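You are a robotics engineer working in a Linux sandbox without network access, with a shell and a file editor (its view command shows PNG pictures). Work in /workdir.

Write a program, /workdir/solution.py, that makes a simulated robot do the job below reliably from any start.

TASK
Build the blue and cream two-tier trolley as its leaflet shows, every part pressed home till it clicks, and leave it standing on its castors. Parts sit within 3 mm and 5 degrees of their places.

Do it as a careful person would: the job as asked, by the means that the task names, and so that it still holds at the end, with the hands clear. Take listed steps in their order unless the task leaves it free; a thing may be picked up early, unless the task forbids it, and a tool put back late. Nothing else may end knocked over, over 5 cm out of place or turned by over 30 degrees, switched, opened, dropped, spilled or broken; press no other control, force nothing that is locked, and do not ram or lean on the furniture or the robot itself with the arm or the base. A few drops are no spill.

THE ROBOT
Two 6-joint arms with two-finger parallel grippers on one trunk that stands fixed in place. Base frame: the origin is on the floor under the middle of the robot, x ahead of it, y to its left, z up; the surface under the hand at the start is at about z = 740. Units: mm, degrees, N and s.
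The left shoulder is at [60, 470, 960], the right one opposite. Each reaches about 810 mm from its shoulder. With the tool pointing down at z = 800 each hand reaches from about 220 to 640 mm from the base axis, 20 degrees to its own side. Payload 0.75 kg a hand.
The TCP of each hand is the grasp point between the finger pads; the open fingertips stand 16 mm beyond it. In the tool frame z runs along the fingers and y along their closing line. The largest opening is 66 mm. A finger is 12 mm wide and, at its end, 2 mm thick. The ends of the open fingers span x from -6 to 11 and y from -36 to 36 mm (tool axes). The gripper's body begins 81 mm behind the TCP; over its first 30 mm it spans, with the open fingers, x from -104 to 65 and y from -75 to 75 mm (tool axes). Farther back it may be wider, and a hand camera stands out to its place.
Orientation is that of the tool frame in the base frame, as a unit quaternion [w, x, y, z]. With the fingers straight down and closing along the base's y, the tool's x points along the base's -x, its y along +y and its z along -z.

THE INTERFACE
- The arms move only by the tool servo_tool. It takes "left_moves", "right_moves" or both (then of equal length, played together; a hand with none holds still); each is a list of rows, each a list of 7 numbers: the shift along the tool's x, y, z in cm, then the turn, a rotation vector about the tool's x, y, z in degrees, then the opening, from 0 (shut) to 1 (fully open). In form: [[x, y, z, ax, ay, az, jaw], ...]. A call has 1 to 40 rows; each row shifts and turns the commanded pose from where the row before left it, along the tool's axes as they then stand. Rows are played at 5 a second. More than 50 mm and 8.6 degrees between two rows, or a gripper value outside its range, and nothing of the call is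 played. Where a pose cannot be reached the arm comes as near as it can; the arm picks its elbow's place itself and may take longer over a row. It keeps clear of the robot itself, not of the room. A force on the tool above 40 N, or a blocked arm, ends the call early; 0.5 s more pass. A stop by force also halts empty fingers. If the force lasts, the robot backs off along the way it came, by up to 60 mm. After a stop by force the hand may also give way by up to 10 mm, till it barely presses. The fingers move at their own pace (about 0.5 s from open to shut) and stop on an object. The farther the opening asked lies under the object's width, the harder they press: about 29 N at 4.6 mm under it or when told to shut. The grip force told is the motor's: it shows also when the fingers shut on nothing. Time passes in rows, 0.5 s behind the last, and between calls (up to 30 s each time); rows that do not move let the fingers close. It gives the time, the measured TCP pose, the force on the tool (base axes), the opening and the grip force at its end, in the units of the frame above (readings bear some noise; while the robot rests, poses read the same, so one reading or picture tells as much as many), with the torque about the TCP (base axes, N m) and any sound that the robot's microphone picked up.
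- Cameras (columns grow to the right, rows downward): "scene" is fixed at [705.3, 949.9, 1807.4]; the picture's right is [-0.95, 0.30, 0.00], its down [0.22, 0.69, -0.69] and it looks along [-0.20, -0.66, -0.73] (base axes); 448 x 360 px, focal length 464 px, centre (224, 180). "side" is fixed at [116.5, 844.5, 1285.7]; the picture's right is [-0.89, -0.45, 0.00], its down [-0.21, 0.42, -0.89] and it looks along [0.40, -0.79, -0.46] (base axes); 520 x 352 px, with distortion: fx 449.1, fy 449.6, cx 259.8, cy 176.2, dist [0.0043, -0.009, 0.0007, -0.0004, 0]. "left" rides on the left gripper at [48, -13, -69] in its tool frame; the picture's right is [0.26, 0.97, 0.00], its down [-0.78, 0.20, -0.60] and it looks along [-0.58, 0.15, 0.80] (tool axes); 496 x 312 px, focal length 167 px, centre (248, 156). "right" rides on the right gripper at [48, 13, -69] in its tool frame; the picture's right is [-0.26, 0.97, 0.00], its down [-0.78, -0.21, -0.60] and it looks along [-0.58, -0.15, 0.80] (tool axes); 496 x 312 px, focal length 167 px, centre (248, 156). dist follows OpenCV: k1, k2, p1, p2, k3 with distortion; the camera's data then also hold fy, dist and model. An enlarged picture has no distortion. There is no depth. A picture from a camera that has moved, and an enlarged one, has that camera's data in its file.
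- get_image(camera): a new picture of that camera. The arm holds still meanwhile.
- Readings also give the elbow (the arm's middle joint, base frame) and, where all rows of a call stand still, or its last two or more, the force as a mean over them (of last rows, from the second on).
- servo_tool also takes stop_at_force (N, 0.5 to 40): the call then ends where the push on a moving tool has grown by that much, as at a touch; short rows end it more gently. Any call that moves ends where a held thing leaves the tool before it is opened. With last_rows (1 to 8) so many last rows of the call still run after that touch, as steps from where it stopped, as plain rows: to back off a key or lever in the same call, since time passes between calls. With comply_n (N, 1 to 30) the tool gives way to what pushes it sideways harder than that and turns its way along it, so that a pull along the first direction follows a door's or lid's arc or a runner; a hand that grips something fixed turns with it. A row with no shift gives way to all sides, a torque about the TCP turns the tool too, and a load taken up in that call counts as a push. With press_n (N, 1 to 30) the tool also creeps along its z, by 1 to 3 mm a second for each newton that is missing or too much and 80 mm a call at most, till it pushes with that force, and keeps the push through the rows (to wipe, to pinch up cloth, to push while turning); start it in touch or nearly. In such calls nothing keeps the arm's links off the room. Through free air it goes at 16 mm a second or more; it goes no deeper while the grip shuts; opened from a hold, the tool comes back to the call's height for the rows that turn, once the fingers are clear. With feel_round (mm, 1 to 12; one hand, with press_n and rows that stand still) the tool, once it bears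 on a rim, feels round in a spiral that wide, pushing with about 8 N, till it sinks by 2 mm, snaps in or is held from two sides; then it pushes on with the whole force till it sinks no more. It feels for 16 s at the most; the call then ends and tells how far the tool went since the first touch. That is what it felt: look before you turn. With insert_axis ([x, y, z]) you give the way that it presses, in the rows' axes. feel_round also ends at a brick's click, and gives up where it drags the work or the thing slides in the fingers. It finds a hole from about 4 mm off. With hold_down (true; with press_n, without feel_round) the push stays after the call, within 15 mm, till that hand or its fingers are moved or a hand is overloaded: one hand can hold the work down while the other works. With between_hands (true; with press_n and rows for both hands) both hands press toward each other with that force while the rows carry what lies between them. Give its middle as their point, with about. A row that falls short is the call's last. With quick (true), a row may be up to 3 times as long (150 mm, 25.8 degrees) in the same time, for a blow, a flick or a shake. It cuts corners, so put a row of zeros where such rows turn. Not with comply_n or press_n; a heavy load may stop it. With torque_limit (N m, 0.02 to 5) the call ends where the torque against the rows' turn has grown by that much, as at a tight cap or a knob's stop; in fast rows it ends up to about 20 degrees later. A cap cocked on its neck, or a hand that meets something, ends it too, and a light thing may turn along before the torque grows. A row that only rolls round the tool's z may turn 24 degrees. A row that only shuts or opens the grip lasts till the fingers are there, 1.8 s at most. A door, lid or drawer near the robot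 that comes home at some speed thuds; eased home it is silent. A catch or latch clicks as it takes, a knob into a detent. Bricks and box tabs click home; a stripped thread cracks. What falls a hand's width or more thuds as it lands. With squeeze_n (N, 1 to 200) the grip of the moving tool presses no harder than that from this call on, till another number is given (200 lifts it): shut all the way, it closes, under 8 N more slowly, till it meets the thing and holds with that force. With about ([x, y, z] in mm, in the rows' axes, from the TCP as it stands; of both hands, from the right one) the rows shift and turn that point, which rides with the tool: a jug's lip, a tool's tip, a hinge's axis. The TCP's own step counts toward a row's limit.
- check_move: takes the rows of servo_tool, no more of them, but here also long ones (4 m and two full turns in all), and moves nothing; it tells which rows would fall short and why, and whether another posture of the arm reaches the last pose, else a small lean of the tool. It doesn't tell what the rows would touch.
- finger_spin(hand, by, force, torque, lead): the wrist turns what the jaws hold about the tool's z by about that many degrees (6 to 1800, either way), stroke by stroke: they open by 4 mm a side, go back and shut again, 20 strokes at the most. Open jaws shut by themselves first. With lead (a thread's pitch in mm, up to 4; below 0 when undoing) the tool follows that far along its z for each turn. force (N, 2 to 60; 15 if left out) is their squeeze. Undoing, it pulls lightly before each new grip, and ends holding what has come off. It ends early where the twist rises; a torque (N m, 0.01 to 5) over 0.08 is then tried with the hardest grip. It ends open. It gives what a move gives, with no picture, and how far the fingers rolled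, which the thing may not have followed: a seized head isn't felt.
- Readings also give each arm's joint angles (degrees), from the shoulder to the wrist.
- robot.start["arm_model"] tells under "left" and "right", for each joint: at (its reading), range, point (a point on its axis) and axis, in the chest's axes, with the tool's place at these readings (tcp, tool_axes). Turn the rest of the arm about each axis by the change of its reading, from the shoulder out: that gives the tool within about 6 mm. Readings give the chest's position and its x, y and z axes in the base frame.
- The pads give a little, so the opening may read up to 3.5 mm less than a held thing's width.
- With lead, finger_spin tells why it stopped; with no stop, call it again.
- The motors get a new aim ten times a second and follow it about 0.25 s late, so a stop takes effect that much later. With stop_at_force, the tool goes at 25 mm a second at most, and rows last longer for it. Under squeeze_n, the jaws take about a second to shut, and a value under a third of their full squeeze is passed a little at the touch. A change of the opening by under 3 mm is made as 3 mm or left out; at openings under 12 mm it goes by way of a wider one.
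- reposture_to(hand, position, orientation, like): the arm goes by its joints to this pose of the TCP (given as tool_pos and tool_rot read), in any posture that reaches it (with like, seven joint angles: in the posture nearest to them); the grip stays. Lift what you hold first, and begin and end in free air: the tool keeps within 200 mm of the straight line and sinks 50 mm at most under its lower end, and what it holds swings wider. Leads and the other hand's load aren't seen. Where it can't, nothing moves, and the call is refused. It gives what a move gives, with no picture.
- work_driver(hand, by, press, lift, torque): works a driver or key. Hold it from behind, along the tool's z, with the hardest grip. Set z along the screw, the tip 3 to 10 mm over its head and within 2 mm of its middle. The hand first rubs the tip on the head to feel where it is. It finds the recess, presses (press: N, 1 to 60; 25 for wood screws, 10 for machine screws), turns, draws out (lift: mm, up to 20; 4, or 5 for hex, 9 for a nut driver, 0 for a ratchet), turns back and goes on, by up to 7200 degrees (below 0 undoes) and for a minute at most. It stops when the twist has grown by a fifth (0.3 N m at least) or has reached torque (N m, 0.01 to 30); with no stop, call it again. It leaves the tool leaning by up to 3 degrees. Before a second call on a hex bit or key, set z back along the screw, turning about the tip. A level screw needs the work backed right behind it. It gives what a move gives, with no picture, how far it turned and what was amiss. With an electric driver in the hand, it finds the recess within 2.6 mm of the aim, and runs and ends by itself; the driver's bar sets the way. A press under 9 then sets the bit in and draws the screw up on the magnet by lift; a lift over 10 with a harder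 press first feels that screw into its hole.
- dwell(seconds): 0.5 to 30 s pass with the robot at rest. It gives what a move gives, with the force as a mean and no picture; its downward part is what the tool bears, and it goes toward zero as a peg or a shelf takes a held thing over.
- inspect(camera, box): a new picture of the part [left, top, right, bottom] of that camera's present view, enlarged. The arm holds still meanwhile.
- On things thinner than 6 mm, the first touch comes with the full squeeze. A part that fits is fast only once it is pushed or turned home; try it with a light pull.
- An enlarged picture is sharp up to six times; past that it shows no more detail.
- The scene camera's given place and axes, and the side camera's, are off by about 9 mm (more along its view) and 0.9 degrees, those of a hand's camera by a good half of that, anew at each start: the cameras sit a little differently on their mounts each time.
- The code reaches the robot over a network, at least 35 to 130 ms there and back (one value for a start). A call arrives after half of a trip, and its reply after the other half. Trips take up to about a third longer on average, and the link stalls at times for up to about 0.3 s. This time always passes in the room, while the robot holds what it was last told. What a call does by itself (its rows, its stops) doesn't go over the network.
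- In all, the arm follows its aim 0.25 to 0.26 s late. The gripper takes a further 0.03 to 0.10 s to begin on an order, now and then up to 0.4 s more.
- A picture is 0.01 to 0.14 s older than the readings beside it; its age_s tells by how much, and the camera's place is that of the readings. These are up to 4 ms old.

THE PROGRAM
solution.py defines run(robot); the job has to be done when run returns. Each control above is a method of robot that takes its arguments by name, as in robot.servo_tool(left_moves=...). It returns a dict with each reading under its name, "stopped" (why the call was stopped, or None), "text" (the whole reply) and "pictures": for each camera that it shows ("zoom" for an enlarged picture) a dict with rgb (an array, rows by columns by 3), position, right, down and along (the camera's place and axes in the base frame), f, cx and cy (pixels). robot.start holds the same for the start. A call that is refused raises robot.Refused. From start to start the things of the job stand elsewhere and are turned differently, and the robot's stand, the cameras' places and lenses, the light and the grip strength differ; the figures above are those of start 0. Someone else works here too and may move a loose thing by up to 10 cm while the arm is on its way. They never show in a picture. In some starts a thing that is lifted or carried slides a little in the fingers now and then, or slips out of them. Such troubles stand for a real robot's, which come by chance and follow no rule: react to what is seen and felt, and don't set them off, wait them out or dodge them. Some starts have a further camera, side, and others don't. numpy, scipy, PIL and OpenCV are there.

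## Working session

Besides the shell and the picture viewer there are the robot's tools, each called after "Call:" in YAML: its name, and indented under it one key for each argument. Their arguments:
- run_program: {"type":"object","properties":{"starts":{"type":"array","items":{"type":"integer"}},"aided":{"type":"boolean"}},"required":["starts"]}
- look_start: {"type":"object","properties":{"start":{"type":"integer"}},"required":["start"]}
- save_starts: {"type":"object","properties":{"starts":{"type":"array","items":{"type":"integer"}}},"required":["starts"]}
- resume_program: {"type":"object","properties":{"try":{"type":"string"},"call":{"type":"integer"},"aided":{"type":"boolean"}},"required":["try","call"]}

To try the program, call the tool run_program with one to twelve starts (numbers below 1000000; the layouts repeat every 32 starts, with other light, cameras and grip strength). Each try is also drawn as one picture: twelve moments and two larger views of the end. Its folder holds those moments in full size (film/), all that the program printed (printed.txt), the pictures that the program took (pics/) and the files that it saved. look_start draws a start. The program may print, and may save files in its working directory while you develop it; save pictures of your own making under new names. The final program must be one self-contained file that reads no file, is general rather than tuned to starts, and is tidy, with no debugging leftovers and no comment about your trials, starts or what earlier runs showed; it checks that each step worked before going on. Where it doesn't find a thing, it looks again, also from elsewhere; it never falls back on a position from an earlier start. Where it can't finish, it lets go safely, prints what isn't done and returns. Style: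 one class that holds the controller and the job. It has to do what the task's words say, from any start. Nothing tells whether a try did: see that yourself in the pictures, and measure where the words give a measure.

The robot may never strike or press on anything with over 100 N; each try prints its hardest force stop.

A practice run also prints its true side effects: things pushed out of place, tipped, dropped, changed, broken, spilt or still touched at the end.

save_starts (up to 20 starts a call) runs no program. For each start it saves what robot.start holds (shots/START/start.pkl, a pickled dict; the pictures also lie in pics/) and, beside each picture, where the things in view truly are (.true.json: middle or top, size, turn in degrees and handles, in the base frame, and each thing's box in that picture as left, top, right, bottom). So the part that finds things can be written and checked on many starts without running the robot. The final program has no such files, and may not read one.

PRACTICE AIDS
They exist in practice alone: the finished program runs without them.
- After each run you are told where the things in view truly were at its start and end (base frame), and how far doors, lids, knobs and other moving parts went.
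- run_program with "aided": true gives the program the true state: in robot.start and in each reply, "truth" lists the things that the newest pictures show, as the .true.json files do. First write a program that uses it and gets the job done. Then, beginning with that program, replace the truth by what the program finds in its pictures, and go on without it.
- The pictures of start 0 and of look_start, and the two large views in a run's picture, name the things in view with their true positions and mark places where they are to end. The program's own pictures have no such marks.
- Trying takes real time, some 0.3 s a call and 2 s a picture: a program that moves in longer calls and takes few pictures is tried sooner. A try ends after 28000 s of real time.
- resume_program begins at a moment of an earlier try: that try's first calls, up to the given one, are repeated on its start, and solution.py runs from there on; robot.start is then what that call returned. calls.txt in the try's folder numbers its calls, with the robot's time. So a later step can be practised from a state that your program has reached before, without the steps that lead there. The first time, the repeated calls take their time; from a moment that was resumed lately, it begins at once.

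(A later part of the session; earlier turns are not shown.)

Call:
run_program:
  starts: [158,159,160,161,162,164,165,166]

```text
start 158: the program ran to its end; ended at 1446 s after 1081 calls; force stops 0; side effects: none; picture: runs/070_start158/film.png
truly, at the start (base frame, mm): blue trolley tray middle [550.0, 10.0, 757.0], turned -90.0 degrees; blue castor middle [616.0, 219.0, 749.0], turned -146.0 degrees; blue castor middle [494.0, 341.0, 749.0], turned -16.0 degrees; blue castor middle [328.0, 333.0, 749.0], turned -83.0 degrees; blue castor middle [416.0, 159.0, 749.0], turned 69.0 degrees; cream tube middle [616.0, 423.0, 762.0], turned -86.0 degrees; cream tube middle [619.0, 378.0, 762.0], turned -86.0 degrees; cream tube middle [622.0, 334.0, 762.0], turned -86.0 degrees; cream tube middle [625.0, 289.0, 762.0], turned -86.0 degrees; cream trolley tray middle [672.0, -378.0, 757.0], turned 27.0 degrees; blue end cap middle [422.0, 9.0, 749.0], turned 60.0 degrees; blue end cap middle [429.0, -72.0, 749.0], turned -126.0 degrees; blue end cap middle [591.0, -191.0, 749.0], turned -153.0 degrees; blue end cap middle [359.0, 109.0, 749.0], turned 15.0 degrees; cap strip middle [370.0, -30.0, 747.0], turned -90.0 degrees; fourth blue castor wheel middle [406.0, 132.0, 756.0], turned to -2.8 degrees (shut 0.0, open 360.0)
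truly, at the end (base frame, mm): blue trolley tray middle [550.0, 10.0, 757.0], turned -90.0 degrees; blue castor middle [616.0, 219.0, 749.0], turned -146.0 degrees; blue castor middle [494.0, 341.0, 749.0], turned -16.0 degrees; blue castor middle [481.0, -149.0, 748.0], turned -86.0 degrees; blue castor middle [495.0, 445.0, 752.0], turned -22.0 degrees; cream tube middle [616.0, 423.0, 762.0], turned -86.0 degrees; cream tube middle [619.0, 378.0, 762.0], turned -86.0 degrees; cream tube middle [622.0, 334.0, 762.0], turned -86.0 degrees; cream tube middle [625.0, 289.0, 762.0], turned -86.0 degrees; cream trolley tray middle [672.0, -378.0, 757.0], turned 27.0 degrees; blue end cap middle [422.0, 9.0, 749.0], turned 60.0 degrees; blue end cap middle [429.0, -72.0, 749.0], turned -126.0 degrees; blue end cap middle [591.0, -191.0, 749.0], turned -153.0 degrees; blue end cap middle [359.0, 109.0, 749.0], turned 15.0 degrees; castor block middle [395.0, 320.0, 751.0], turned -90.0 degrees; second blue castor wheel middle [467.0, 348.0, 756.0], turned to -1.9 degrees (shut 0.0, open 360.0)
truly, parts that move: fourth blue castor wheel turns from 0 (shut) to 360 (open) degrees: -2.8 at the start, -118.6 to 35.2 on the way, -43.8 at the end; fourth blue castor swivel turns from 0 (shut) to 360 (open) degrees: 0.3 at the start, -252 to 0.3 on the way, -182.2 at the end; third blue castor swivel turns from 0 (shut) to 360 (open) degrees: 0.3 at the start, -87.8 to 0.3 on the way, -87.8 at the end; third blue castor wheel turns from 0 (shut) to 360 (open) degrees: -1.9 at the start, -11 to 9.5 on the way, -9.9 at the end; first blue castor swivel turns from 0 (shut) to 360 (open) degrees: 0 at the start, 0 to 0 on the way, 0 at the end; first blue castor wheel turns from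 0 (shut) to 360 (open) degrees: -3.5 at the start, -3.5 to -3.5 on the way, -3.5 at the end; second blue castor swivel turns from 0 (shut) to 360 (open) degrees: 0.3 at the start, 0.3 to 0.3 on the way, 0.3 at the end; second blue castor wheel turns from 0 (shut) to 360 (open) degrees: -1.9 at the start, -1.9 to -1.9 on the way, -1.9 at the end
Trouble: the castor isn't where it was in the fingers.
Trouble: a part isn't where it was in the fingers.
Trouble: the castor isn't where it was in the fingers.
Trouble: the castor has moved.
Trouble: the castor isn't where it was in the fingers.
Trouble: the castor has moved.
Trouble: the right hand lost its load or met something.
Not done: castor 1, castor 2, making room, castor 3, castor 4, turning over, tube 1, tube 2, tube 3, tube 4, the cream tray, pressing it home, cap 1, cap 2, cap 3, cap 4, the last check.

start 159: the program ran to its end; ended at 3815 s after 3115 calls; force stops 0; side effects: none; picture: runs/070_start159/film.png
truly, at the start (base frame, mm): blue trolley tray middle [500.0, 10.0, 757.0], turned -90.0 degrees; blue castor middle [283.0, 474.0, 749.0], turned 13.0 degrees; blue castor middle [398.0, 331.0, 752.0], turned -14.0 degrees; blue castor middle [309.0, 130.0, 752.0], turned 135.0 degrees; blue castor middle [441.0, 376.0, 752.0], turned 161.0 degrees; cream tube middle [566.0, 425.0, 762.0], turned -109.0 degrees; cream tube middle [551.0, 383.0, 762.0], turned -109.0 degrees; cream tube middle [539.0, 338.0, 762.0], turned -110.0 degrees; cream tube middle [521.0, 298.0, 762.0], turned -109.0 degrees; cream trolley tray middle [469.0, -408.0, 757.0], turned 30.0 degrees; blue end cap middle [429.0, -221.0, 749.0], turned -148.0 degrees; blue end cap middle [385.0, 1.0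, 749.0], turned 78.0 degrees; blue end cap middle [287.0, 197.0, 749.0], turned -47.0 degrees; blue end cap middle [369.0, 177.0, 749.0], turned -61.0 degrees; third blue castor swivel middle [298.0, 111.0, 752.0], turned to 0.4 degrees (shut 0.0, open 360.0); cap strip middle [320.0, -30.0, 747.0], turned -90.0 degrees
truly, at the end (base frame, mm): blue trolley tray middle [449.0, 9.0, 792.0], turned -88.0 degrees; blue castor middle [534.0, -128.0, 781.0], turned -178.0 degrees; blue castor middle [363.0, 145.0, 781.0], turned 78.0 degrees; blue castor middle [522.0, 152.0, 781.0], turned -168.0 degrees; blue castor middle [375.0, -135.0, 781.0], turned 130.0 degrees; cream tube middle [363.0, 145.0, 883.0], turned -26.0 degrees; cream tube middle [522.0, 152.0, 883.0], turned 21.0 degrees; cream tube middle [375.0, -135.0, 883.0], turned -66.0 degrees; cream tube middle [534.0, -128.0, 883.0], turned -61.0 degrees; cream trolley tray middle [449.0, 9.0, 974.0], turned -88.0 degrees; blue end cap middle [531.0, -103.0, 749.0], turned -98.0 degrees; blue end cap middle [534.0, -128.0, 993.0], turned -48.0 degrees; blue end cap middle [522.0, 152.0, 993.0], turned 82.0 degrees; blue end cap middle [375.0, -135.0, 993.0], turned 129.0 degrees; castor block middle [345.0, 320.0, 751.0], turned -90.0 degrees; tube rest middle [544.0, 362.0, 751.0], turned -109.0 degrees
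truly, parts that move: third blue castor swivel turns from 0 (shut) to 360 (open) degrees: 0.4 at the start, -71.7 to 41.4 on the way, 37.2 at the end; third blue castor wheel turns from 0 (shut) to 360 (open) degrees: 3.5 at the start, -88.5 to 49.2 on the way, -84.2 at the end; second blue castor swivel turns from 0 (shut) to 360 (open) degrees: 0.3 at the start, -76 to 76.8 on the way, 49 at the end; fourth blue castor wheel turns from 0 (shut) to 360 (open) degrees: -17 at the start, -201.5 to -9.8 on the way, -200.5 at the end; fourth blue castor swivel turns from 0 (shut) to 360 (open) degrees: 1.2 at the start, -71.3 to 1.6 on the way, -55.7 at the end; second blue castor wheel turns from 0 (shut) to 360 (open) degrees: -3.7 at the start, -3.7 to 582.3 on the way, 580.4 at the end; first blue castor wheel turns from 0 (shut) to 360 (open) degrees: -3.5 at the start, -95.8 to -3.1 on the way, -73 at the end; first blue castor swivel turns from 0 (shut) to 360 (open) degrees: 0 at the start, -10.3 to 27.9 on the way, 13.7 at the end
Trouble: the right hand lost its load or met something.
Trouble: the right hand lost its load or met something.
Trouble: the fingers met something.
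Trouble: the fingers missed the cap.
Trouble: no further cap is to be found.
Trouble: no further cap is to be found.
Trouble: no further cap is to be found.
Trouble: no further cap is to be found.
Trouble: no further cap is to be found.
Trouble: no further cap is to be found.
Trouble: no further cap is to be found.
Not done: cap 4, the last check.

start 160: the program ran to its end; ended at 1749 s after 1308 calls; force stops 0; side effects: none; picture: runs/070_start160/film.png
truly, at the start (base frame, mm): blue trolley tray middle [500.0, 10.0, 757.0], turned -90.0 degrees; blue castor middle [653.0, 357.0, 749.0], turned -80.0 degrees; blue castor middle [557.0, 454.0, 749.0], turned -161.0 degrees; blue castor middle [470.0, 187.0, 749.0], turned -168.0 degrees; blue castor middle [366.0, 138.0, 749.0], turned -135.0 degrees; cream tube middle [520.0, 388.0, 762.0], turned -90.0 degrees; cream tube middle [520.0, 343.0, 762.0], turned -90.0 degrees; cream tube middle [520.0, 298.0, 762.0], turned -90.0 degrees; cream tube middle [520.0, 253.0, 762.0], turned -90.0 degrees; cream trolley tray middle [480.0, -361.0, 757.0], turned -6.0 degrees; blue end cap middle [575.0, 190.0, 749.0], turned 80.0 degrees; blue end cap middle [374.0, 17.0, 749.0], turned -43.0 degrees; blue end cap middle [395.0, -175.0, 749.0], turned 48.0 degrees; blue end cap middle [269.0, -2.0, 749.0], turned 119.0 degrees; cap strip middle [320.0, -30.0, 747.0], turned -90.0 degrees; fourth blue castor wheel middle [386.0, 158.0, 756.0], turned to -2.8 degrees (shut 0.0, open 360.0)
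truly, at the end (base frame, mm): blue trolley tray middle [438.0, 1.0, 792.0], turned -93.0 degrees; blue castor middle [365.0, 145.0, 781.0], turned -27.0 degrees; blue castor middle [353.0, -135.0, 781.0], turned 62.0 degrees; blue castor middle [511.0, -142.0, 781.0], turned 177.0 degrees; blue castor middle [524.0, 138.0, 781.0], turned 179.0 degrees; cream tube middle [365.0, 145.0, 883.0], turned -162.0 degrees; cream tube middle [524.0, 138.0, 883.0], turned 165.0 degrees; cream tube middle [353.0, -135.0, 883.0], turned 87.0 degrees; cream tube middle [511.0, -142.0, 883.0], turned -136.0 degrees; cream trolley tray middle [438.0, 1.0, 974.0], turned -93.0 degrees; blue end cap middle [365.0, 145.0, 993.0], turned 34.0 degrees; blue end cap middle [524.0, 138.0, 993.0], turned 82.0 degrees; blue end cap middle [512.0, -142.0, 993.0], turned -81.0 degrees; blue end cap middle [353.0, -135.0, 993.0], turned 140.0 degrees; castor block middle [345.0, 320.0, 751.0], turned -90.0 degrees; tube rest middle [519.0, 323.0, 751.0], turned -91.0 degrees
truly, parts that move: fourth blue castor wheel turns from 0 (shut) to 360 (open) degrees: -2.8 at the start, -91.6 to -2 on the way, -91.6 at the end; fourth blue castor swivel turns from 0 (shut) to 360 (open) degrees: 0.3 at the start, -18.5 to 3.8 on the way, 1.3 at the end; third blue castor swivel turns from 0 (shut) to 360 (open) degrees: 0.3 at the start, -17.2 to 4.6 on the way, -10.1 at the end; third blue castor wheel turns from 0 (shut) to 360 (open) degrees: -1.9 at the start, -89.1 to -1.9 on the way, -88.2 at the end; second blue castor swivel turns from 0 (shut) to 360 (open) degrees: 0.3 at the start, -125.2 to 5.4 on the way, -125.1 at the end; second blue castor wheel turns from 0 (shut) to 360 (open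) degrees: -1.9 at the start, -287.9 to -1.9 on the way, -287.9 at the end; first blue castor wheel turns from 0 (shut) to 360 (open) degrees: -3.5 at the start, -282.1 to -3 on the way, -281.6 at the end; first blue castor swivel turns from 0 (shut) to 360 (open) degrees: 0 at the start, 0 to 174 on the way, 174 at the end
Trouble: the tube isn't where it was in the fingers.
The trolley is built.

start 161: the program ran to its end; ended at 1739 s after 1262 calls; force stops 0; side effects: none; picture: runs/070_start161/film.png
truly, at the start (base frame, mm): blue trolley tray middle [500.0, 60.0, 757.0], turned -90.0 degrees; blue castor middle [392.0, 41.0, 748.0], turned 101.0 degrees; blue castor middle [374.0, 124.0, 749.0], turned 84.0 degrees; blue castor middle [413.0, 280.0, 749.0], turned -38.0 degrees; blue castor middle [421.0, 445.0, 749.0], turned 81.0 degrees; cream tube middle [612.0, 452.0, 762.0], turned -92.0 degrees; cream tube middle [610.0, 407.0, 762.0], turned -92.0 degrees; cream tube middle [608.0, 362.0, 762.0], turned -92.0 degrees; cream tube middle [607.0, 317.0, 762.0], turned -92.0 degrees; cream trolley tray middle [454.0, -360.0, 757.0], turned -89.0 degrees; blue end cap middle [286.0, 284.0, 749.0], turned -118.0 degrees; blue end cap middle [383.0, 221.0, 749.0], turned 78.0 degrees; blue end cap middle [374.0, -39.0, 749.0], turned -48.0 degrees; blue end cap middle [592.0, 247.0, 749.0], turned 62.0 degrees; third blue castor wheel middle [391.0, 297.0, 756.0], turned to -1.4 degrees (shut 0.0, open 360.0); third blue castor swivel middle [396.0, 293.0, 755.0], turned to 0.0 degrees (shut 0.0, open 360.0)
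truly, at the end (base frame, mm): blue trolley tray middle [456.0, 13.0, 792.0], turned -91.0 degrees; blue castor middle [537.0, 152.0, 781.0], turned -160.0 degrees; blue castor middle [374.0, -126.0, 781.0], turned 17.0 degrees; blue castor middle [378.0, 154.0, 781.0], turned -16.0 degrees; blue castor middle [533.0, -128.0, 781.0], turned 179.0 degrees; cream tube middle [378.0, 154.0, 883.0], turned -26.0 degrees; cream tube middle [537.0, 152.0, 883.0], turned 21.0 degrees; cream tube middle [374.0, -126.0, 883.0], turned -104.0 degrees; cream tube middle [533.0, -128.0, 883.0], turned -126.0 degrees; cream trolley tray middle [456.0, 13.0, 974.0], turned 89.0 degrees; blue end cap middle [537.0, 152.0, 993.0], turned 84.0 degrees; blue end cap middle [533.0, -128.0, 993.0], turned -77.0 degrees; blue end cap middle [374.0, -126.0, 993.0], turned 13.0 degrees; blue end cap middle [378.0, 154.0, 993.0], turned -5.0 degrees; castor block middle [345.0, 370.0, 751.0], turned -90.0 degrees; third blue castor swivel middle [380.0, 161.0, 760.0], turned to 86.1 degrees (shut 0.0, open 360.0)
truly, parts that move: third blue castor wheel turns from 0 (shut) to 360 (open) degrees: -1.4 at the start, -82.2 to 515.6 on the way, 515.2 at the end; third blue castor swivel turns from 0 (shut) to 360 (open) degrees: 0 at the start, -2.7 to 88.9 on the way, 86.1 at the end; second blue castor wheel turns from 0 (shut) to 360 (open) degrees: 1.1 at the start, -77.2 to 536.1 on the way, 504.7 at the end; second blue castor swivel turns from 0 (shut) to 360 (open) degrees: 1.4 at the start, 0.3 to 95.9 on the way, 95.9 at the end; first blue castor wheel turns from 0 (shut) to 360 (open) degrees: 2.9 at the start, -19.8 to 83 on the way, -17.9 at the end; first blue castor swivel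 turns from 0 (shut) to 360 (open) degrees: 1.4 at the start, 1.4 to 36.8 on the way, 36.8 at the end; fourth blue castor wheel turns from 0 (shut) to 360 (open) degrees: -2.8 at the start, -88.3 to -2.1 on the way, -74.8 at the end; fourth blue castor swivel turns from 0 (shut) to 360 (open) degrees: 0.3 at the start, -24.7 to 3.9 on the way, -14.9 at the end
The trolley is built.

start 162: the program ran to its end; ended at 1847 s after 1304 calls; force stops 0; side effects: none; picture: runs/070_start162/film.png
truly, at the start (base frame, mm): blue trolley tray middle [500.0, 10.0, 757.0], turned -90.0 degrees; blue castor middle [659.0, 472.0, 749.0], turned 128.0 degrees; blue castor middle [419.0, 214.0, 749.0], turned 41.0 degrees; blue castor middle [318.0, 160.0, 749.0], turned 44.0 degrees; blue castor middle [392.0, 473.0, 749.0], turned 176.0 degrees; cream tube middle [564.0, 411.0, 762.0], turned -95.0 degrees; cream tube middle [561.0, 366.0, 762.0], turned -95.0 degrees; cream tube middle [557.0, 321.0, 762.0], turned -95.0 degrees; cream tube middle [554.0, 276.0, 762.0], turned -95.0 degrees; cream trolley tray middle [564.0, -389.0, 757.0], turned 14.0 degrees; blue end cap middle [375.0, 56.0, 749.0], turned -160.0 degrees; blue end cap middle [378.0, 169.0, 749.0], turned 113.0 degrees; blue end cap middle [364.0, 107.0, 749.0], turned -67.0 degrees; blue end cap middle [333.0, -199.0, 749.0], turned 106.0 degrees; cap strip middle [320.0, -30.0, 747.0], turned -90.0 degrees; third blue castor wheel middle [297.0, 140.0, 756.0], turned to -1.9 degrees (shut 0.0, open 360.0)
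truly, at the end (base frame, mm): blue trolley tray middle [437.0, -3.0, 792.0], turned -91.0 degrees; blue castor middle [354.0, -141.0, 781.0], turned -166.0 degrees; blue castor middle [361.0, 139.0, 781.0], turned -177.0 degrees; blue castor middle [520.0, 135.0, 781.0], turned 179.0 degrees; blue castor middle [513.0, -145.0, 781.0], turned -176.0 degrees; cream tube middle [361.0, 139.0, 883.0], turned 150.0 degrees; cream tube middle [520.0, 135.0, 883.0], turned -144.0 degrees; cream tube middle [354.0, -141.0, 883.0], turned 134.0 degrees; cream tube middle [513.0, -145.0, 883.0], turned -112.0 degrees; cream trolley tray middle [437.0, -3.0, 974.0], turned 89.0 degrees; blue end cap middle [354.0, -141.0, 993.0], turned -63.0 degrees; blue end cap middle [361.0, 139.0, 993.0], turned 32.0 degrees; blue end cap middle [520.0, 135.0, 993.0], turned 135.0 degrees; blue end cap middle [513.0, -145.0, 993.0], turned -42.0 degrees; castor block middle [345.0, 320.0, 751.0], turned -90.0 degrees; tube rest middle [559.0, 344.0, 751.0], turned -95.0 degrees
truly, parts that move: third blue castor wheel turns from 0 (shut) to 360 (open) degrees: -1.9 at the start, -114.7 to 4.7 on the way, -113.2 at the end; second blue castor wheel turns from 0 (shut) to 360 (open) degrees: -1.9 at the start, -265.2 to 0.5 on the way, -265.2 at the end; second blue castor swivel turns from 0 (shut) to 360 (open) degrees: 0.3 at the start, -1.5 to 25.1 on the way, 25.1 at the end; third blue castor swivel turns from 0 (shut) to 360 (open) degrees: 0.3 at the start, -22.2 to 6 on the way, -3.8 at the end; fourth blue castor wheel turns from 0 (shut) to 360 (open) degrees: -2.8 at the start, -125.2 to -0.9 on the way, -124.9 at the end; fourth blue castor swivel turns from 0 (shut) to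 360 (open) degrees: 0.3 at the start, -14.5 to 5.7 on the way, -7.1 at the end; first blue castor swivel turns from 0 (shut) to 360 (open) degrees: 0 at the start, -15.2 to 13.7 on the way, 1.8 at the end; first blue castor wheel turns from 0 (shut) to 360 (open) degrees: -3.5 at the start, -260.6 to -3.2 on the way, -260.6 at the end
The trolley is built.

start 164: the program ran to its end; ended at 1983 s after 1382 calls; force stops 0; side effects: none; picture: runs/070_start164/film.png
truly, at the start (base frame, mm): blue trolley tray middle [550.0, 60.0, 757.0], turned -90.0 degrees; blue castor middle [390.0, 528.0, 749.0], turned 162.0 degrees; blue castor middle [522.0, 520.0, 749.0], turned -163.0 degrees; blue castor middle [374.0, 175.0, 749.0], turned -168.0 degrees; blue castor middle [667.0, 135.0, 749.0], turned 180.0 degrees; cream tube middle [565.0, 437.0, 762.0], turned -82.0 degrees; cream tube middle [571.0, 393.0, 762.0], turned -82.0 degrees; cream tube middle [577.0, 348.0, 762.0], turned -82.0 degrees; cream tube middle [583.0, 304.0, 762.0], turned -82.0 degrees; cream trolley tray middle [503.0, -370.0, 757.0], turned -112.0 degrees; blue end cap middle [656.0, 240.0, 749.0], turned -97.0 degrees; blue end cap middle [469.0, -155.0, 749.0], turned -70.0 degrees; blue end cap middle [390.0, -142.0, 749.0], turned -101.0 degrees; blue end cap middle [422.0, 7.0, 749.0], turned -105.0 degrees; cap strip middle [370.0, 20.0, 747.0], turned -90.0 degrees; third blue castor swivel middle [395.0, 180.0, 755.0], turned to 0.3 degrees (shut 0.0, open 360.0)
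truly, at the end (base frame, mm): blue trolley tray middle [495.0, 1.0, 792.0], turned -89.0 degrees; blue castor middle [576.0, -139.0, 781.0], turned -179.0 degrees; blue castor middle [417.0, -140.0, 781.0], turned 106.0 degrees; blue castor middle [573.0, 141.0, 781.0], turned -180.0 degrees; blue castor middle [414.0, 140.0, 781.0], turned -33.0 degrees; cream tube middle [414.0, 140.0, 883.0], turned -161.0 degrees; cream tube middle [573.0, 141.0, 883.0], turned 8.0 degrees; cream tube middle [417.0, -140.0, 883.0], turned 112.0 degrees; cream tube middle [576.0, -139.0, 883.0], turned -126.0 degrees; cream trolley tray middle [495.0, 1.0, 974.0], turned -89.0 degrees; blue end cap middle [573.0, 141.0, 993.0], turned 118.0 degrees; blue end cap middle [417.0, -140.0, 993.0], turned 163.0 degrees; blue end cap middle [576.0, -139.0, 993.0], turned -130.0 degrees; blue end cap middle [414.0, 140.0, 993.0], turned -120.0 degrees; castor block middle [395.0, 370.0, 751.0], turned -90.0 degrees; tube rest middle [572.0, 372.0, 751.0], turned -82.0 degrees
truly, parts that move: third blue castor swivel turns from 0 (shut) to 360 (open) degrees: 0.3 at the start, -13.8 to 13.9 on the way, 12.1 at the end; third blue castor wheel turns from 0 (shut) to 360 (open) degrees: -1.9 at the start, -85 to 21.5 on the way, -84.5 at the end; first blue castor wheel turns from 0 (shut) to 360 (open) degrees: -3.5 at the start, -87.9 to -3.1 on the way, -86.3 at the end; second blue castor wheel turns from 0 (shut) to 360 (open) degrees: -1.9 at the start, -159.8 to -1.7 on the way, -159.8 at the end; first blue castor swivel turns from 0 (shut) to 360 (open) degrees: 0 at the start, -16.4 to 2.4 on the way, -8.6 at the end; second blue castor swivel turns from 0 (shut) to 360 (open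) degrees: 0.3 at the start, -87.4 to 1.9 on the way, -81.5 at the end; fourth blue castor swivel turns from 0 (shut) to 360 (open) degrees: -0 at the start, -59.2 to 15.6 on the way, -59.1 at the end; fourth blue castor wheel turns from 0 (shut) to 360 (open) degrees: -6.5 at the start, -138.6 to 410.9 on the way, 410.5 at the end
The trolley is built.

start 165: the program ran to its end; ended at 2026 s after 1512 calls; force stops 0; side effects: none; picture: runs/070_start165/film.png
truly, at the start (base frame, mm): blue trolley tray middle [500.0, -40.0, 757.0], turned -90.0 degrees; blue castor middle [468.0, 376.0, 749.0], turned 6.0 degrees; blue castor middle [535.0, 433.0, 749.0], turned -127.0 degrees; blue castor middle [385.0, 61.0, 749.0], turned -163.0 degrees; cream tube middle [512.0, 322.0, 762.0], turned -87.0 degrees; cream tube middle [515.0, 277.0, 762.0], turned -87.0 degrees; cream tube middle [517.0, 232.0, 762.0], turned -87.0 degrees; cream tube middle [520.0, 187.0, 762.0], turned -87.0 degrees; cream trolley tray middle [403.0, -370.0, 757.0], turned -92.0 degrees; blue end cap middle [278.0, -295.0, 749.0], turned -137.0 degrees; blue end cap middle [300.0, 60.0, 749.0], turned -95.0 degrees; blue end cap middle [595.0, -219.0, 749.0], turned -17.0 degrees; blue end cap middle [360.0, 108.0, 749.0], turned 81.0 degrees; cap strip middle [320.0, -80.0, 747.0], turned -90.0 degrees; fourth blue castor wheel middle [393.0, 65.0, 777.0], turned to 0.7 degrees (shut 0.0, open 360.0); fourth blue castor swivel middle [391.0, 64.0, 771.0], turned to 1.1 degrees (shut 0.0, open 360.0)
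truly, at the end (base frame, mm): blue trolley tray middle [448.0, -28.0, 792.0], turned -91.0 degrees; blue castor middle [365.0, -166.0, 781.0], turned 29.0 degrees; blue castor middle [531.0, 110.0, 781.0], turned 178.0 degrees; cream tube middle [531.0, 110.0, 883.0], turned -147.0 degrees; cream tube middle [372.0, 114.0, 883.0], turned 167.0 degrees; cream tube middle [365.0, -166.0, 883.0], turned -44.0 degrees; cream tube middle [524.0, -170.0, 883.0], turned -179.0 degrees; cream trolley tray middle [448.0, -28.0, 974.0], turned 89.0 degrees; blue end cap middle [523.0, -170.0, 993.0], turned -85.0 degrees; blue end cap middle [372.0, 114.0, 993.0], turned 54.0 degrees; blue end cap middle [364.0, -166.0, 993.0], turned -17.0 degrees; blue end cap middle [531.0, 110.0, 993.0], turned 80.0 degrees; castor block middle [345.0, 270.0, 751.0], turned -90.0 degrees; third blue castor swivel middle [371.0, -166.0, 759.0], turned to -154.6 degrees (shut 0.0, open 360.0); third blue castor wheel middle [373.0, -166.0, 753.0], turned to -185.5 degrees (shut 0.0, open 360.0); tube rest middle [515.0, 256.0, 751.0], turned -86.0 degrees
truly, parts that move: fourth blue castor wheel turns from 0 (shut) to 360 (open) degrees: 0.7 at the start, -61.3 to 26.1 on the way, -46 at the end; fourth blue castor swivel turns from 0 (shut) to 360 (open) degrees: 1.1 at the start, -19.8 to 12.2 on the way, 12.2 at the end; second blue castor wheel turns from 0 (shut) to 360 (open) degrees: -0.1 at the start, -106.3 to 98.2 on the way, -99 at the end; first blue castor wheel turns from 0 (shut) to 360 (open) degrees: -3.5 at the start, -102.1 to -3.4 on the way, -83.9 at the end; first blue castor swivel turns from 0 (shut) to 360 (open) degrees: 0 at the start, -28.5 to 0 on the way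, -16.9 at the end; third blue castor wheel turns from 0 (shut) to 360 (open) degrees: -2.3 at the start, -189.2 to -2.1 on the way, -185.5 at the end; third blue castor swivel turns from 0 (shut) to 360 (open) degrees: 0 at the start, -174.6 to 6.8 on the way, -154.6 at the end; second blue castor swivel turns from 0 (shut) to 360 (open) degrees: 0.8 at the start, -71 to 0.9 on the way, -40.5 at the end
Trouble: the load slipped out of the left hand.
Trouble: the tube isn't where it was in the fingers.
The trolley is built.

start 166: the program ran to its end; ended at 1805 s after 1299 calls; force stops 0; side effects: none; picture: runs/070_start166/film.png
truly, at the start (base frame, mm): blue trolley tray middle [500.0, -90.0, 757.0], turned -90.0 degrees; blue castor middle [433.0, 271.0, 749.0], turned 172.0 degrees; blue castor middle [286.0, 65.0, 749.0], turned -44.0 degrees; blue castor middle [600.0, 85.0, 750.0], turned 75.0 degrees; blue castor middle [357.0, 45.0, 752.0], turned 169.0 degrees; cream tube middle [574.0, 320.0, 762.0], turned -86.0 degrees; cream tube middle [577.0, 275.0, 762.0], turned -86.0 degrees; cream tube middle [581.0, 230.0, 762.0], turned -86.0 degrees; cream tube middle [584.0, 185.0, 762.0], turned -86.0 degrees; cream trolley tray middle [488.0, -425.0, 757.0], turned -170.0 degrees; blue end cap middle [378.0, -78.0, 749.0], turned -105.0 degrees; blue end cap middle [379.0, -192.0, 749.0], turned -20.0 degrees; blue end cap middle [424.0, 149.0, 749.0], turned -13.0 degrees; blue end cap middle [415.0, -276.0, 749.0], turned 36.0 degrees; second blue castor wheel middle [265.0, 84.0, 756.0], turned to -1.9 degrees (shut 0.0, open 360.0); second blue castor swivel middle [270.0, 80.0, 755.0], turned to 0.3 degrees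 (shut 0.0, open 360.0)
truly, at the end (base frame, mm): blue trolley tray middle [458.0, -73.0, 792.0], turned -91.0 degrees; blue castor middle [536.0, -214.0, 781.0], turned 179.0 degrees; blue castor middle [539.0, 66.0, 781.0], turned 179.0 degrees; blue castor middle [377.0, -212.0, 781.0], turned -166.0 degrees; blue castor middle [380.0, 68.0, 781.0], turned -118.0 degrees; cream tube middle [380.0, 68.0, 883.0], turned 22.0 degrees; cream tube middle [539.0, 66.0, 883.0], turned 3.0 degrees; cream tube middle [377.0, -212.0, 883.0], turned -163.0 degrees; cream tube middle [536.0, -214.0, 883.0], turned 164.0 degrees; cream trolley tray middle [458.0, -73.0, 974.0], turned -91.0 degrees; blue end cap middle [539.0, 66.0, 993.0], turned 95.0 degrees; blue end cap middle [536.0, -214.0, 993.0], turned -78.0 degrees; blue end cap middle [380.0, 68.0, 993.0], turned 43.0 degrees; blue end cap middle [377.0, -212.0, 993.0], turned 156.0 degrees; castor block middle [345.0, 220.0, 751.0], turned -90.0 degrees; third blue castor swivel middle [376.0, -206.0, 760.0], turned to 273.8 degrees (shut 0.0, open 360.0)
truly, parts that move: second blue castor wheel turns from 0 (shut) to 360 (open) degrees: -1.9 at the start, -110.8 to -1.7 on the way, -110.5 at the end; second blue castor swivel turns from 0 (shut) to 360 (open) degrees: 0.3 at the start, -5.9 to 20.6 on the way, 20.6 at the end; fourth blue castor swivel turns from 0 (shut) to 360 (open) degrees: 0.5 at the start, 0.5 to 166.4 on the way, 158.2 at the end; fourth blue castor wheel turns from 0 (shut) to 360 (open) degrees: 3.2 at the start, -101.3 to 3.2 on the way, -101.3 at the end; first blue castor swivel turns from 0 (shut) to 360 (open) degrees: 0 at the start, -5 to 19.7 on the way, 0.4 at the end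; third blue castor wheel turns from 0 (shut) to 360 (open) degrees: -0.3 at the start, -10.4 to 606.9 on the way, 606.9 at the end; first blue castor wheel turns from 0 (shut) to 360 (open) degrees: -3.5 at the start, -82.2 to -2.7 on the way, -59.5 at the end; third blue castor swivel turns from 0 (shut) to 360 (open) degrees: -10.9 at the start, -14.1 to 281.5 on the way, 273.8 at the end
The trolley is built.
```

View /workdir/runs/070_start158/film.png

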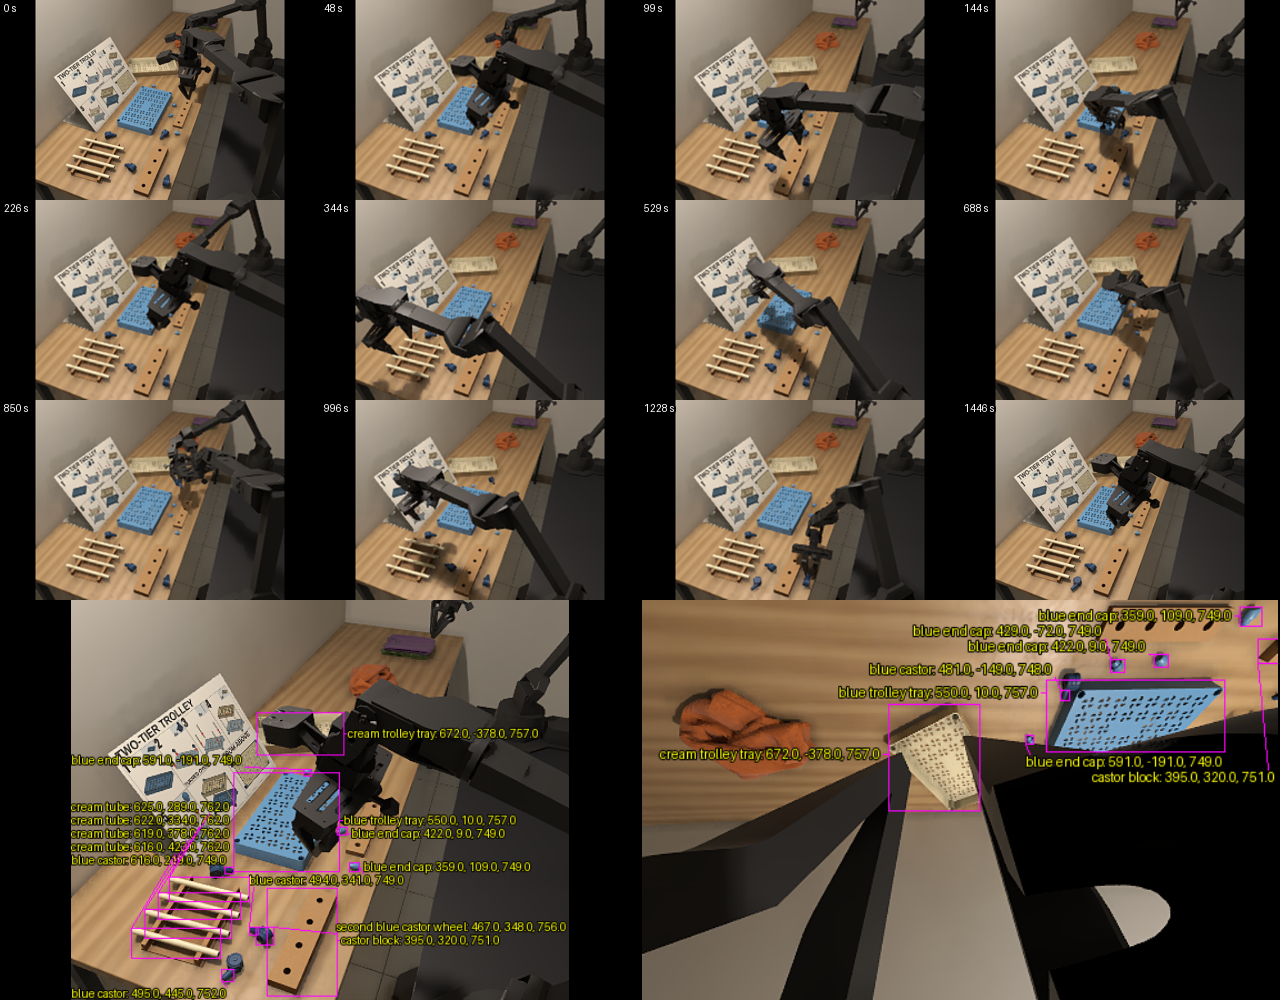

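```bash
cd /workdir && ls runs/070_start158 runs/070_start158/pics | head -20; ls runs/070_start158/pics | wc -l; sed -n 100,260p runs/070_start158/calls.txt | cut -c1-110; cat devb.py
```

```text
runs/070_start158:
calls.txt
film
film.png
pics
printed.txt
solution.py

runs/070_start158/pics:
000_left.json
000_left.png
000_right.json
000_right.png
000_scene.json
000_scene.png
000_side.json
000_side.png
003_left.json
003_left.png
008_left.json
462
100 112.4 s dwell
101 112.4 s get_image
102 114.0 s reposture_to
103 115.1 s dwell
104 115.2 s get_image
105 116.7 s reposture_to
106 117.8 s dwell
107 117.8 s get_image
108 119.6 s reposture_to
109 121.9 s reposture_to
110 122.9 s dwell
111 123.0 s get_image
112 126.8 s reposture_to
113 127.9 s dwell
114 128.0 s get_image
115 135.7 s reposture_to
116 137.0 s reposture_to
117 138.1 s dwell
118 138.2 s inspect
119 139.5 s reposture_to
120 140.6 s dwell
121 140.6 s inspect
122 142.8 s reposture_to
123 143.7 s reposture_to
124 144.8 s dwell
125 144.9 s inspect
126 147.6 s reposture_to
127 148.7 s dwell
128 148.8 s inspect
129 150.4 s reposture_to
130 151.5 s dwell
131 151.6 s inspect
132 153.1 s reposture_to
133 154.2 s dwell
134 154.2 s inspect
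135 157.0 s reposture_to
136 158.1 s dwell
137 158.1 s inspect
138 159.5 s reposture_to
139 160.6 s dwell
140 160.7 s inspect
141 162.8 s reposture_to
142 164.0 s dwell
143 164.1 s inspect
144 167.3 s reposture_to
145 168.5 s servo_tool
146 170.8 s reposture_to
147 171.9 s dwell
148 171.9 s inspect
149 174.9 s servo_tool
150 176.1 s servo_tool
151 177.3 s servo_tool
152 178.4 s servo_tool
153 179.6 s servo_tool
154 180.8 s servo_tool
155 183.4 s servo_tool
156 185.0 s reposture_to
157 186.3 s reposture_to
158 188.5 s servo_tool
159 191.9 s servo_tool
160 193.7 s servo_tool
161 195.9 s servo_tool
162 197.2 s reposture_to
163 198.3 s dwell
164 198.4 s inspect
165 200.2 s reposture_to
166 201.3 s dwell
167 201.3 s inspect
168 203.2 s reposture_to
169 204.2 s dwell
170 204.3 s inspect
171 206.4 s servo_tool
172 208.0 s reposture_to
173 209.1 s dwell
174 209.1 s inspect
175 212.3 s servo_tool
176 213.5 s servo_tool
177 214.7 s servo_tool
178 215.9 s servo_tool
179 217.2 s servo_tool
180 218.4 s servo_tool
181 219.6 s servo_tool
182 222.2 s servo_tool
183 223.3 s reposture_to
184 225.5 s servo_tool
185 226.7 s servo_tool
186 229.7 s servo_tool
187 231.8 s servo_tool
188 233.9 s servo_tool
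189 235.3 s reposture_to
190 236.3 s reposture_to
191 237.4 s dwell
192 237.4 s inspect
193 238.9 s reposture_to
194 239.9 s dwell
195 240.1 s inspect
196 241.4 s reposture_to
197 243.3 s reposture_to
198 244.4 s dwell
199 244.4 s inspect
200 246.7 s servo_tool
201 247.7 s reposture_to
202 249.4 s reposture_to
203 250.5 s dwell
204 250.6 s inspect
205 254.0 s servo_tool
206 255.2 s servo_tool
207 256.3 s servo_tool
208 257.7 s servo_tool
209 258.9 s servo_tool
210 260.1 s servo_tool
211 261.2 s servo_tool
212 263.8 s servo_tool
213 265.8 s reposture_to
214 267.8 s reposture_to
215 268.9 s servo_tool
216 270.9 s reposture_to
217 273.9 s servo_tool
218 275.9 s servo_tool
219 277.1 s servo_tool
220 278.4 s servo_tool
221 279.6 s servo_tool
222 280.8 s servo_tool
223 281.9 s servo_tool
224 283.1 s servo_tool
225 284.7 s servo_tool
226 287.7 s servo_tool
227 290.3 s reposture_to
228 293.1 s reposture_to
229 295.4 s reposture_to
230 296.5 s dwell
231 296.6 s get_image
232 298.5 s reposture_to
233 299.6 s dwell
234 299.7 s inspect
235 301.9 s reposture_to
236 303.0 s dwell
237 303.0 s inspect
238 305.6 s reposture_to
239 306.8 s servo_tool
240 308.7 s servo_tool
241 311.0 s reposture_to
242 313.1 s reposture_to
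243 315.7 s servo_tool
244 316.9 s servo_tool
245 318.6 s servo_tool
246 319.8 s servo_tool
247 322.0 s servo_tool
248 324.3 s reposture_to
249 326.6 s reposture_to
250 327.6 s dwell
251 327.7 s get_image
252 330.0 s reposture_to
253 332.1 s reposture_to
254 333.1 s dwell
255 333.2 s get_image
256 335.2 s reposture_to
257 336.4 s servo_tool
258 338.2 s reposture_to
259 339.3 s dwell
260 339.4 s get_image
import sys,pickle,time,traceback,os
from main import *
np.set_printoptions(precision=2,suppress=True,linewidth=190)
class Spy:
    def __init__(s,robot): s._r=robot; s.start=robot.start; s.Refused=robot.Refused; s.calls=[]; s.truth=None; s.n=0
    def __getattr__(s,n):
        def f(**k):
            s.n+=1
            try: r=getattr(s._r,n)(**k)
            except s.Refused as e: s.n-=1; s.owner.note('REFUSED',n,e,np.array(k.get('like',0))); raise
            if r.get('pictures'): s.truth=r.get('truth')
            if r.get('stopped'): s.owner.note('STOPPED',n,r['stopped'])
            ex=[l for l in r['text'].split('\n') if n not in('get_image','inspect') and not l.startswith(('left','right','chest','t:','truth','stops so far'))]
            if ex: s.owner.note('TEXT',ex)
            return r
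        return f
class Dev(TrolleyBuilder):
    def __init__(s,robot):
        spy=Spy(robot); spy.owner=s; s.views=[]; s.plays=[]; s.tag=''; s.out=open('notes.txt','w'); s.t0=time.time()
        if robot.start['t']>0: spy.start=pickle.load(open('/workdir/shots/0/start.pkl','rb'))
        super().__init__(spy); s.reading=spy.start=robot.start
    def note(s,*a):
        if a[0]=='TROUBLE' and not isinstance(a[1],RuntimeError): a=(*a,traceback.format_exc())
        print('[%d t%.0f v%d]'%(s.robot.n,s.reading['t'],len(s.views)),*[round(float(x),2) if isinstance(x,(float,np.floating)) else x for x in a],file=s.out,flush=True)
    def picture(s,*a,**k):
        V=super().picture(*a,**k); V.truth=s.robot.truth; V.tag=next(n for n in[f.name for f in traceback.extract_stack()[-2::-1]] if n not in('look','look_round','<genexpr>')); V.n=s.robot.n; V.solids=dict(s.solids); s.views.append(V)
        if len(s.views)>75: W=s.views[-75]; W.rgb=np.clip(W.rgb+.5,0,255).astype(np.uint8); [vars(W).pop(k,0) for k in('evidence','covered','edges')]
        return V
    def play(s,commands,**k):
        pre={h:(s.joints(h),s.arms[h].command) for h in commands}; r=super().play(commands,**k)
        for h in commands: s.plays.append((s.robot.n,sys._getframe(2).f_code.co_name+'/'+sys._getframe(3).f_code.co_name,h,*pre[h],np.array(commands[h]),s.joints(h),s.arms[h].sense.copy()))
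        return r
    def state(s): return {k:v for k,v in s.__dict__.items() if k not in('robot','reading','views','out','t0','tag','plays')}
    def save(s):
        pickle.dump(dict(log=[Record(**{**{k:v for k,v in vars(V).items() if k not in('evidence','covered','edges')},'rgb':np.clip(V.rgb+.5,0,255).astype(np.uint8)}) for V in s.views],plays=s.plays,state=s.state(),start=s.robot.start),open('log.pkl','wb'))
        s.note('real %.0f s cpu %.0f s'%(time.time()-s.t0,time.process_time()))
    def mark(s,name): s.note('MARK',name,s.snaps)
def go(robot,job,cls=Dev):
    s=cls(robot)
    try: job(s)
    except Exception: s.note(traceback.format_exc()); print(traceback.format_exc()[-600:])
    finally: s.save()
def castor_truth(L,near):
    c=min((t for t in L if t['name']=='blue castor'),key=lambda t:norm(np.array(t['centre'])-near)); p=np.array(c['centre'])
    sw=min((t for t in L if 'swivel' in t['name']),key=lambda t:norm(np.array(t['pivot'])-p)); wh=[t for t in L if t['name']==sw['name'].replace('swivel','wheel')][0]
    z=unit(sw['axis']); d=np.array(wh['pivot'])-p; z=z*np.sign(z@d); x=unit(np.cross(wh['axis'],z)); x=x*np.sign(x@d)
    R=np.c_[x,np.cross(z,x),z]; return frame(R,(p-9*z+wh['pivot']-R@[8.5,0,36.3])/2)
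def load(run):
    D=pickle.load(open('/workdir/runs/'+run+'/log.pkl','rb')); s=TrolleyBuilder.__new__(TrolleyBuilder); s.__dict__.update(D['state']); s.reading=D['start']; s.awkward=[]; s.retries=0
    for V in D['log']: V.rgb=V.rgb.astype(np.float32)
    return s,D['log']
def overlay(V,T,kind,edges=True):
    im=np.clip(255*(np.clip(V.rgb,0,255)/255)**.6,0,255).astype(np.uint8).copy()
    if edges and hasattr(V,'edges'):
        for u,v in V.edges: cv2.circle(im,(int(u),int(v)),1,(0,255,0),-1)
    for T in (T if isinstance(T,list) else [T]):
        for piece in SHAPES[kind]:
            hull=cv2.convexHull(np.round((np.clip(project(V,place(T,piece)),-4000,4000)-.5)*8).astype(np.int32)); cv2.polylines(im,[hull],True,(255,0,0),1,cv2.LINE_AA,shift=3)
    return im
def resume(s,run,n):
    import glob
    keep=dict(s.solids)
    s.__dict__.update(pickle.load(open(glob.glob('/workdir/runs/%s/state_*_%d.pkl'%(run,n))[0],'rb'))); s.robot.n=n
    for k,v in keep.items(): s.solids.setdefault(k,v)
class Butter(Dev):
    "opens the fingers over the trays, to practise the recovery"
    todo={('castor',1):'blue',('castor',3):'cream',('tube',2):'blue',('cap',3):'cream',('cap',1):'cream'}
    def insert(s,hand,kind,corner,*a):
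        s.todo=dict(s.todo); tray=s.todo.pop((kind,corner),None)
        if tray:
            rng=np.random.default_rng(int(s.reading['t']*1000)); s.park(OTHER[hand])
            for _ in range(20):
                p=place(s.trays[tray],rng.uniform(-1,1,3)*[125,65,0]); p[2]=s.ground(tray)+rng.uniform(45,90)
                R=rot(rng.normal(size=3)*15)@about(2,YAWS)
                way=s.plan(hand,(frame(R,p)@inv(s.arms[hand].inside))[:,None])
                if way and way.cost<60: break
            if way:
                s.carry(hand,way.q[0]); s.note('DROP',kind,tray,p); s.grip(hand,55); s.call('dwell',seconds=1); s.grip(hand,0); raise RuntimeError('dropped for practice')
        return super().insert(hand,kind,corner,*a)
class Skew(Dev):
    "believes a castor to be tilted about its axle, to practise unjam"
    sign=1
    def watch(s,hand):
        r=super().watch(hand); arm=s.arms[hand]
        if arm.hold=='hood':
            s.sign=-s.sign; a=s.sign*(7+len(s.fitted['castor'])); arm.inside=arm.inside@turn(1,a); s.note('SKEW',a)
        return r
    def turn_over(s): raise KeyboardInterrupt
def part(s):
    try: s.build()
    except KeyboardInterrupt: pass
```

```bash
cd /workdir && cat > tmp/pp.py <<'E'
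import sys,glob,cv2,numpy as np
run=sys.argv[1]; ims=[]
for n in sys.argv[2].split(','):
    f=glob.glob('/workdir/runs/%s/pics/%03d_*.png'%(run,int(n)))[0]; im=cv2.imread(f); im=cv2.resize(im,(496,312))
    im=(255*(im/255.)**.7).astype(np.uint8); cv2.putText(im,f.split('/')[-1],(4,16),0,.55,(0,255,255),2); ims.append(im)
c=3
while len(ims)%c: ims.append(0*ims[0])
cv2.imwrite('/workdir/tmp/o.png',np.vstack([np.hstack(ims[i:i+c]) for i in range(0,len(ims),c)]))
E
python3 tmp/pp.py 070_start158 192,195,199,204,234,237
```

```text
Traceback (most recent call last):
  File "/workdir/tmp/pp.py", line 4, in <module>
    f=glob.glob('/workdir/runs/%s/pics/%03d_*.png'%(run,int(n)))[0]; im=cv2.imread(f); im=cv2.resize(im,(496,312))
      ~~~~~~~~~~~~~~~~~~~~~~~~~~~~~~~~~~~~~~~~~~~~~~~~~~~~~~~~~~^^^
IndexError: list index out of range
```

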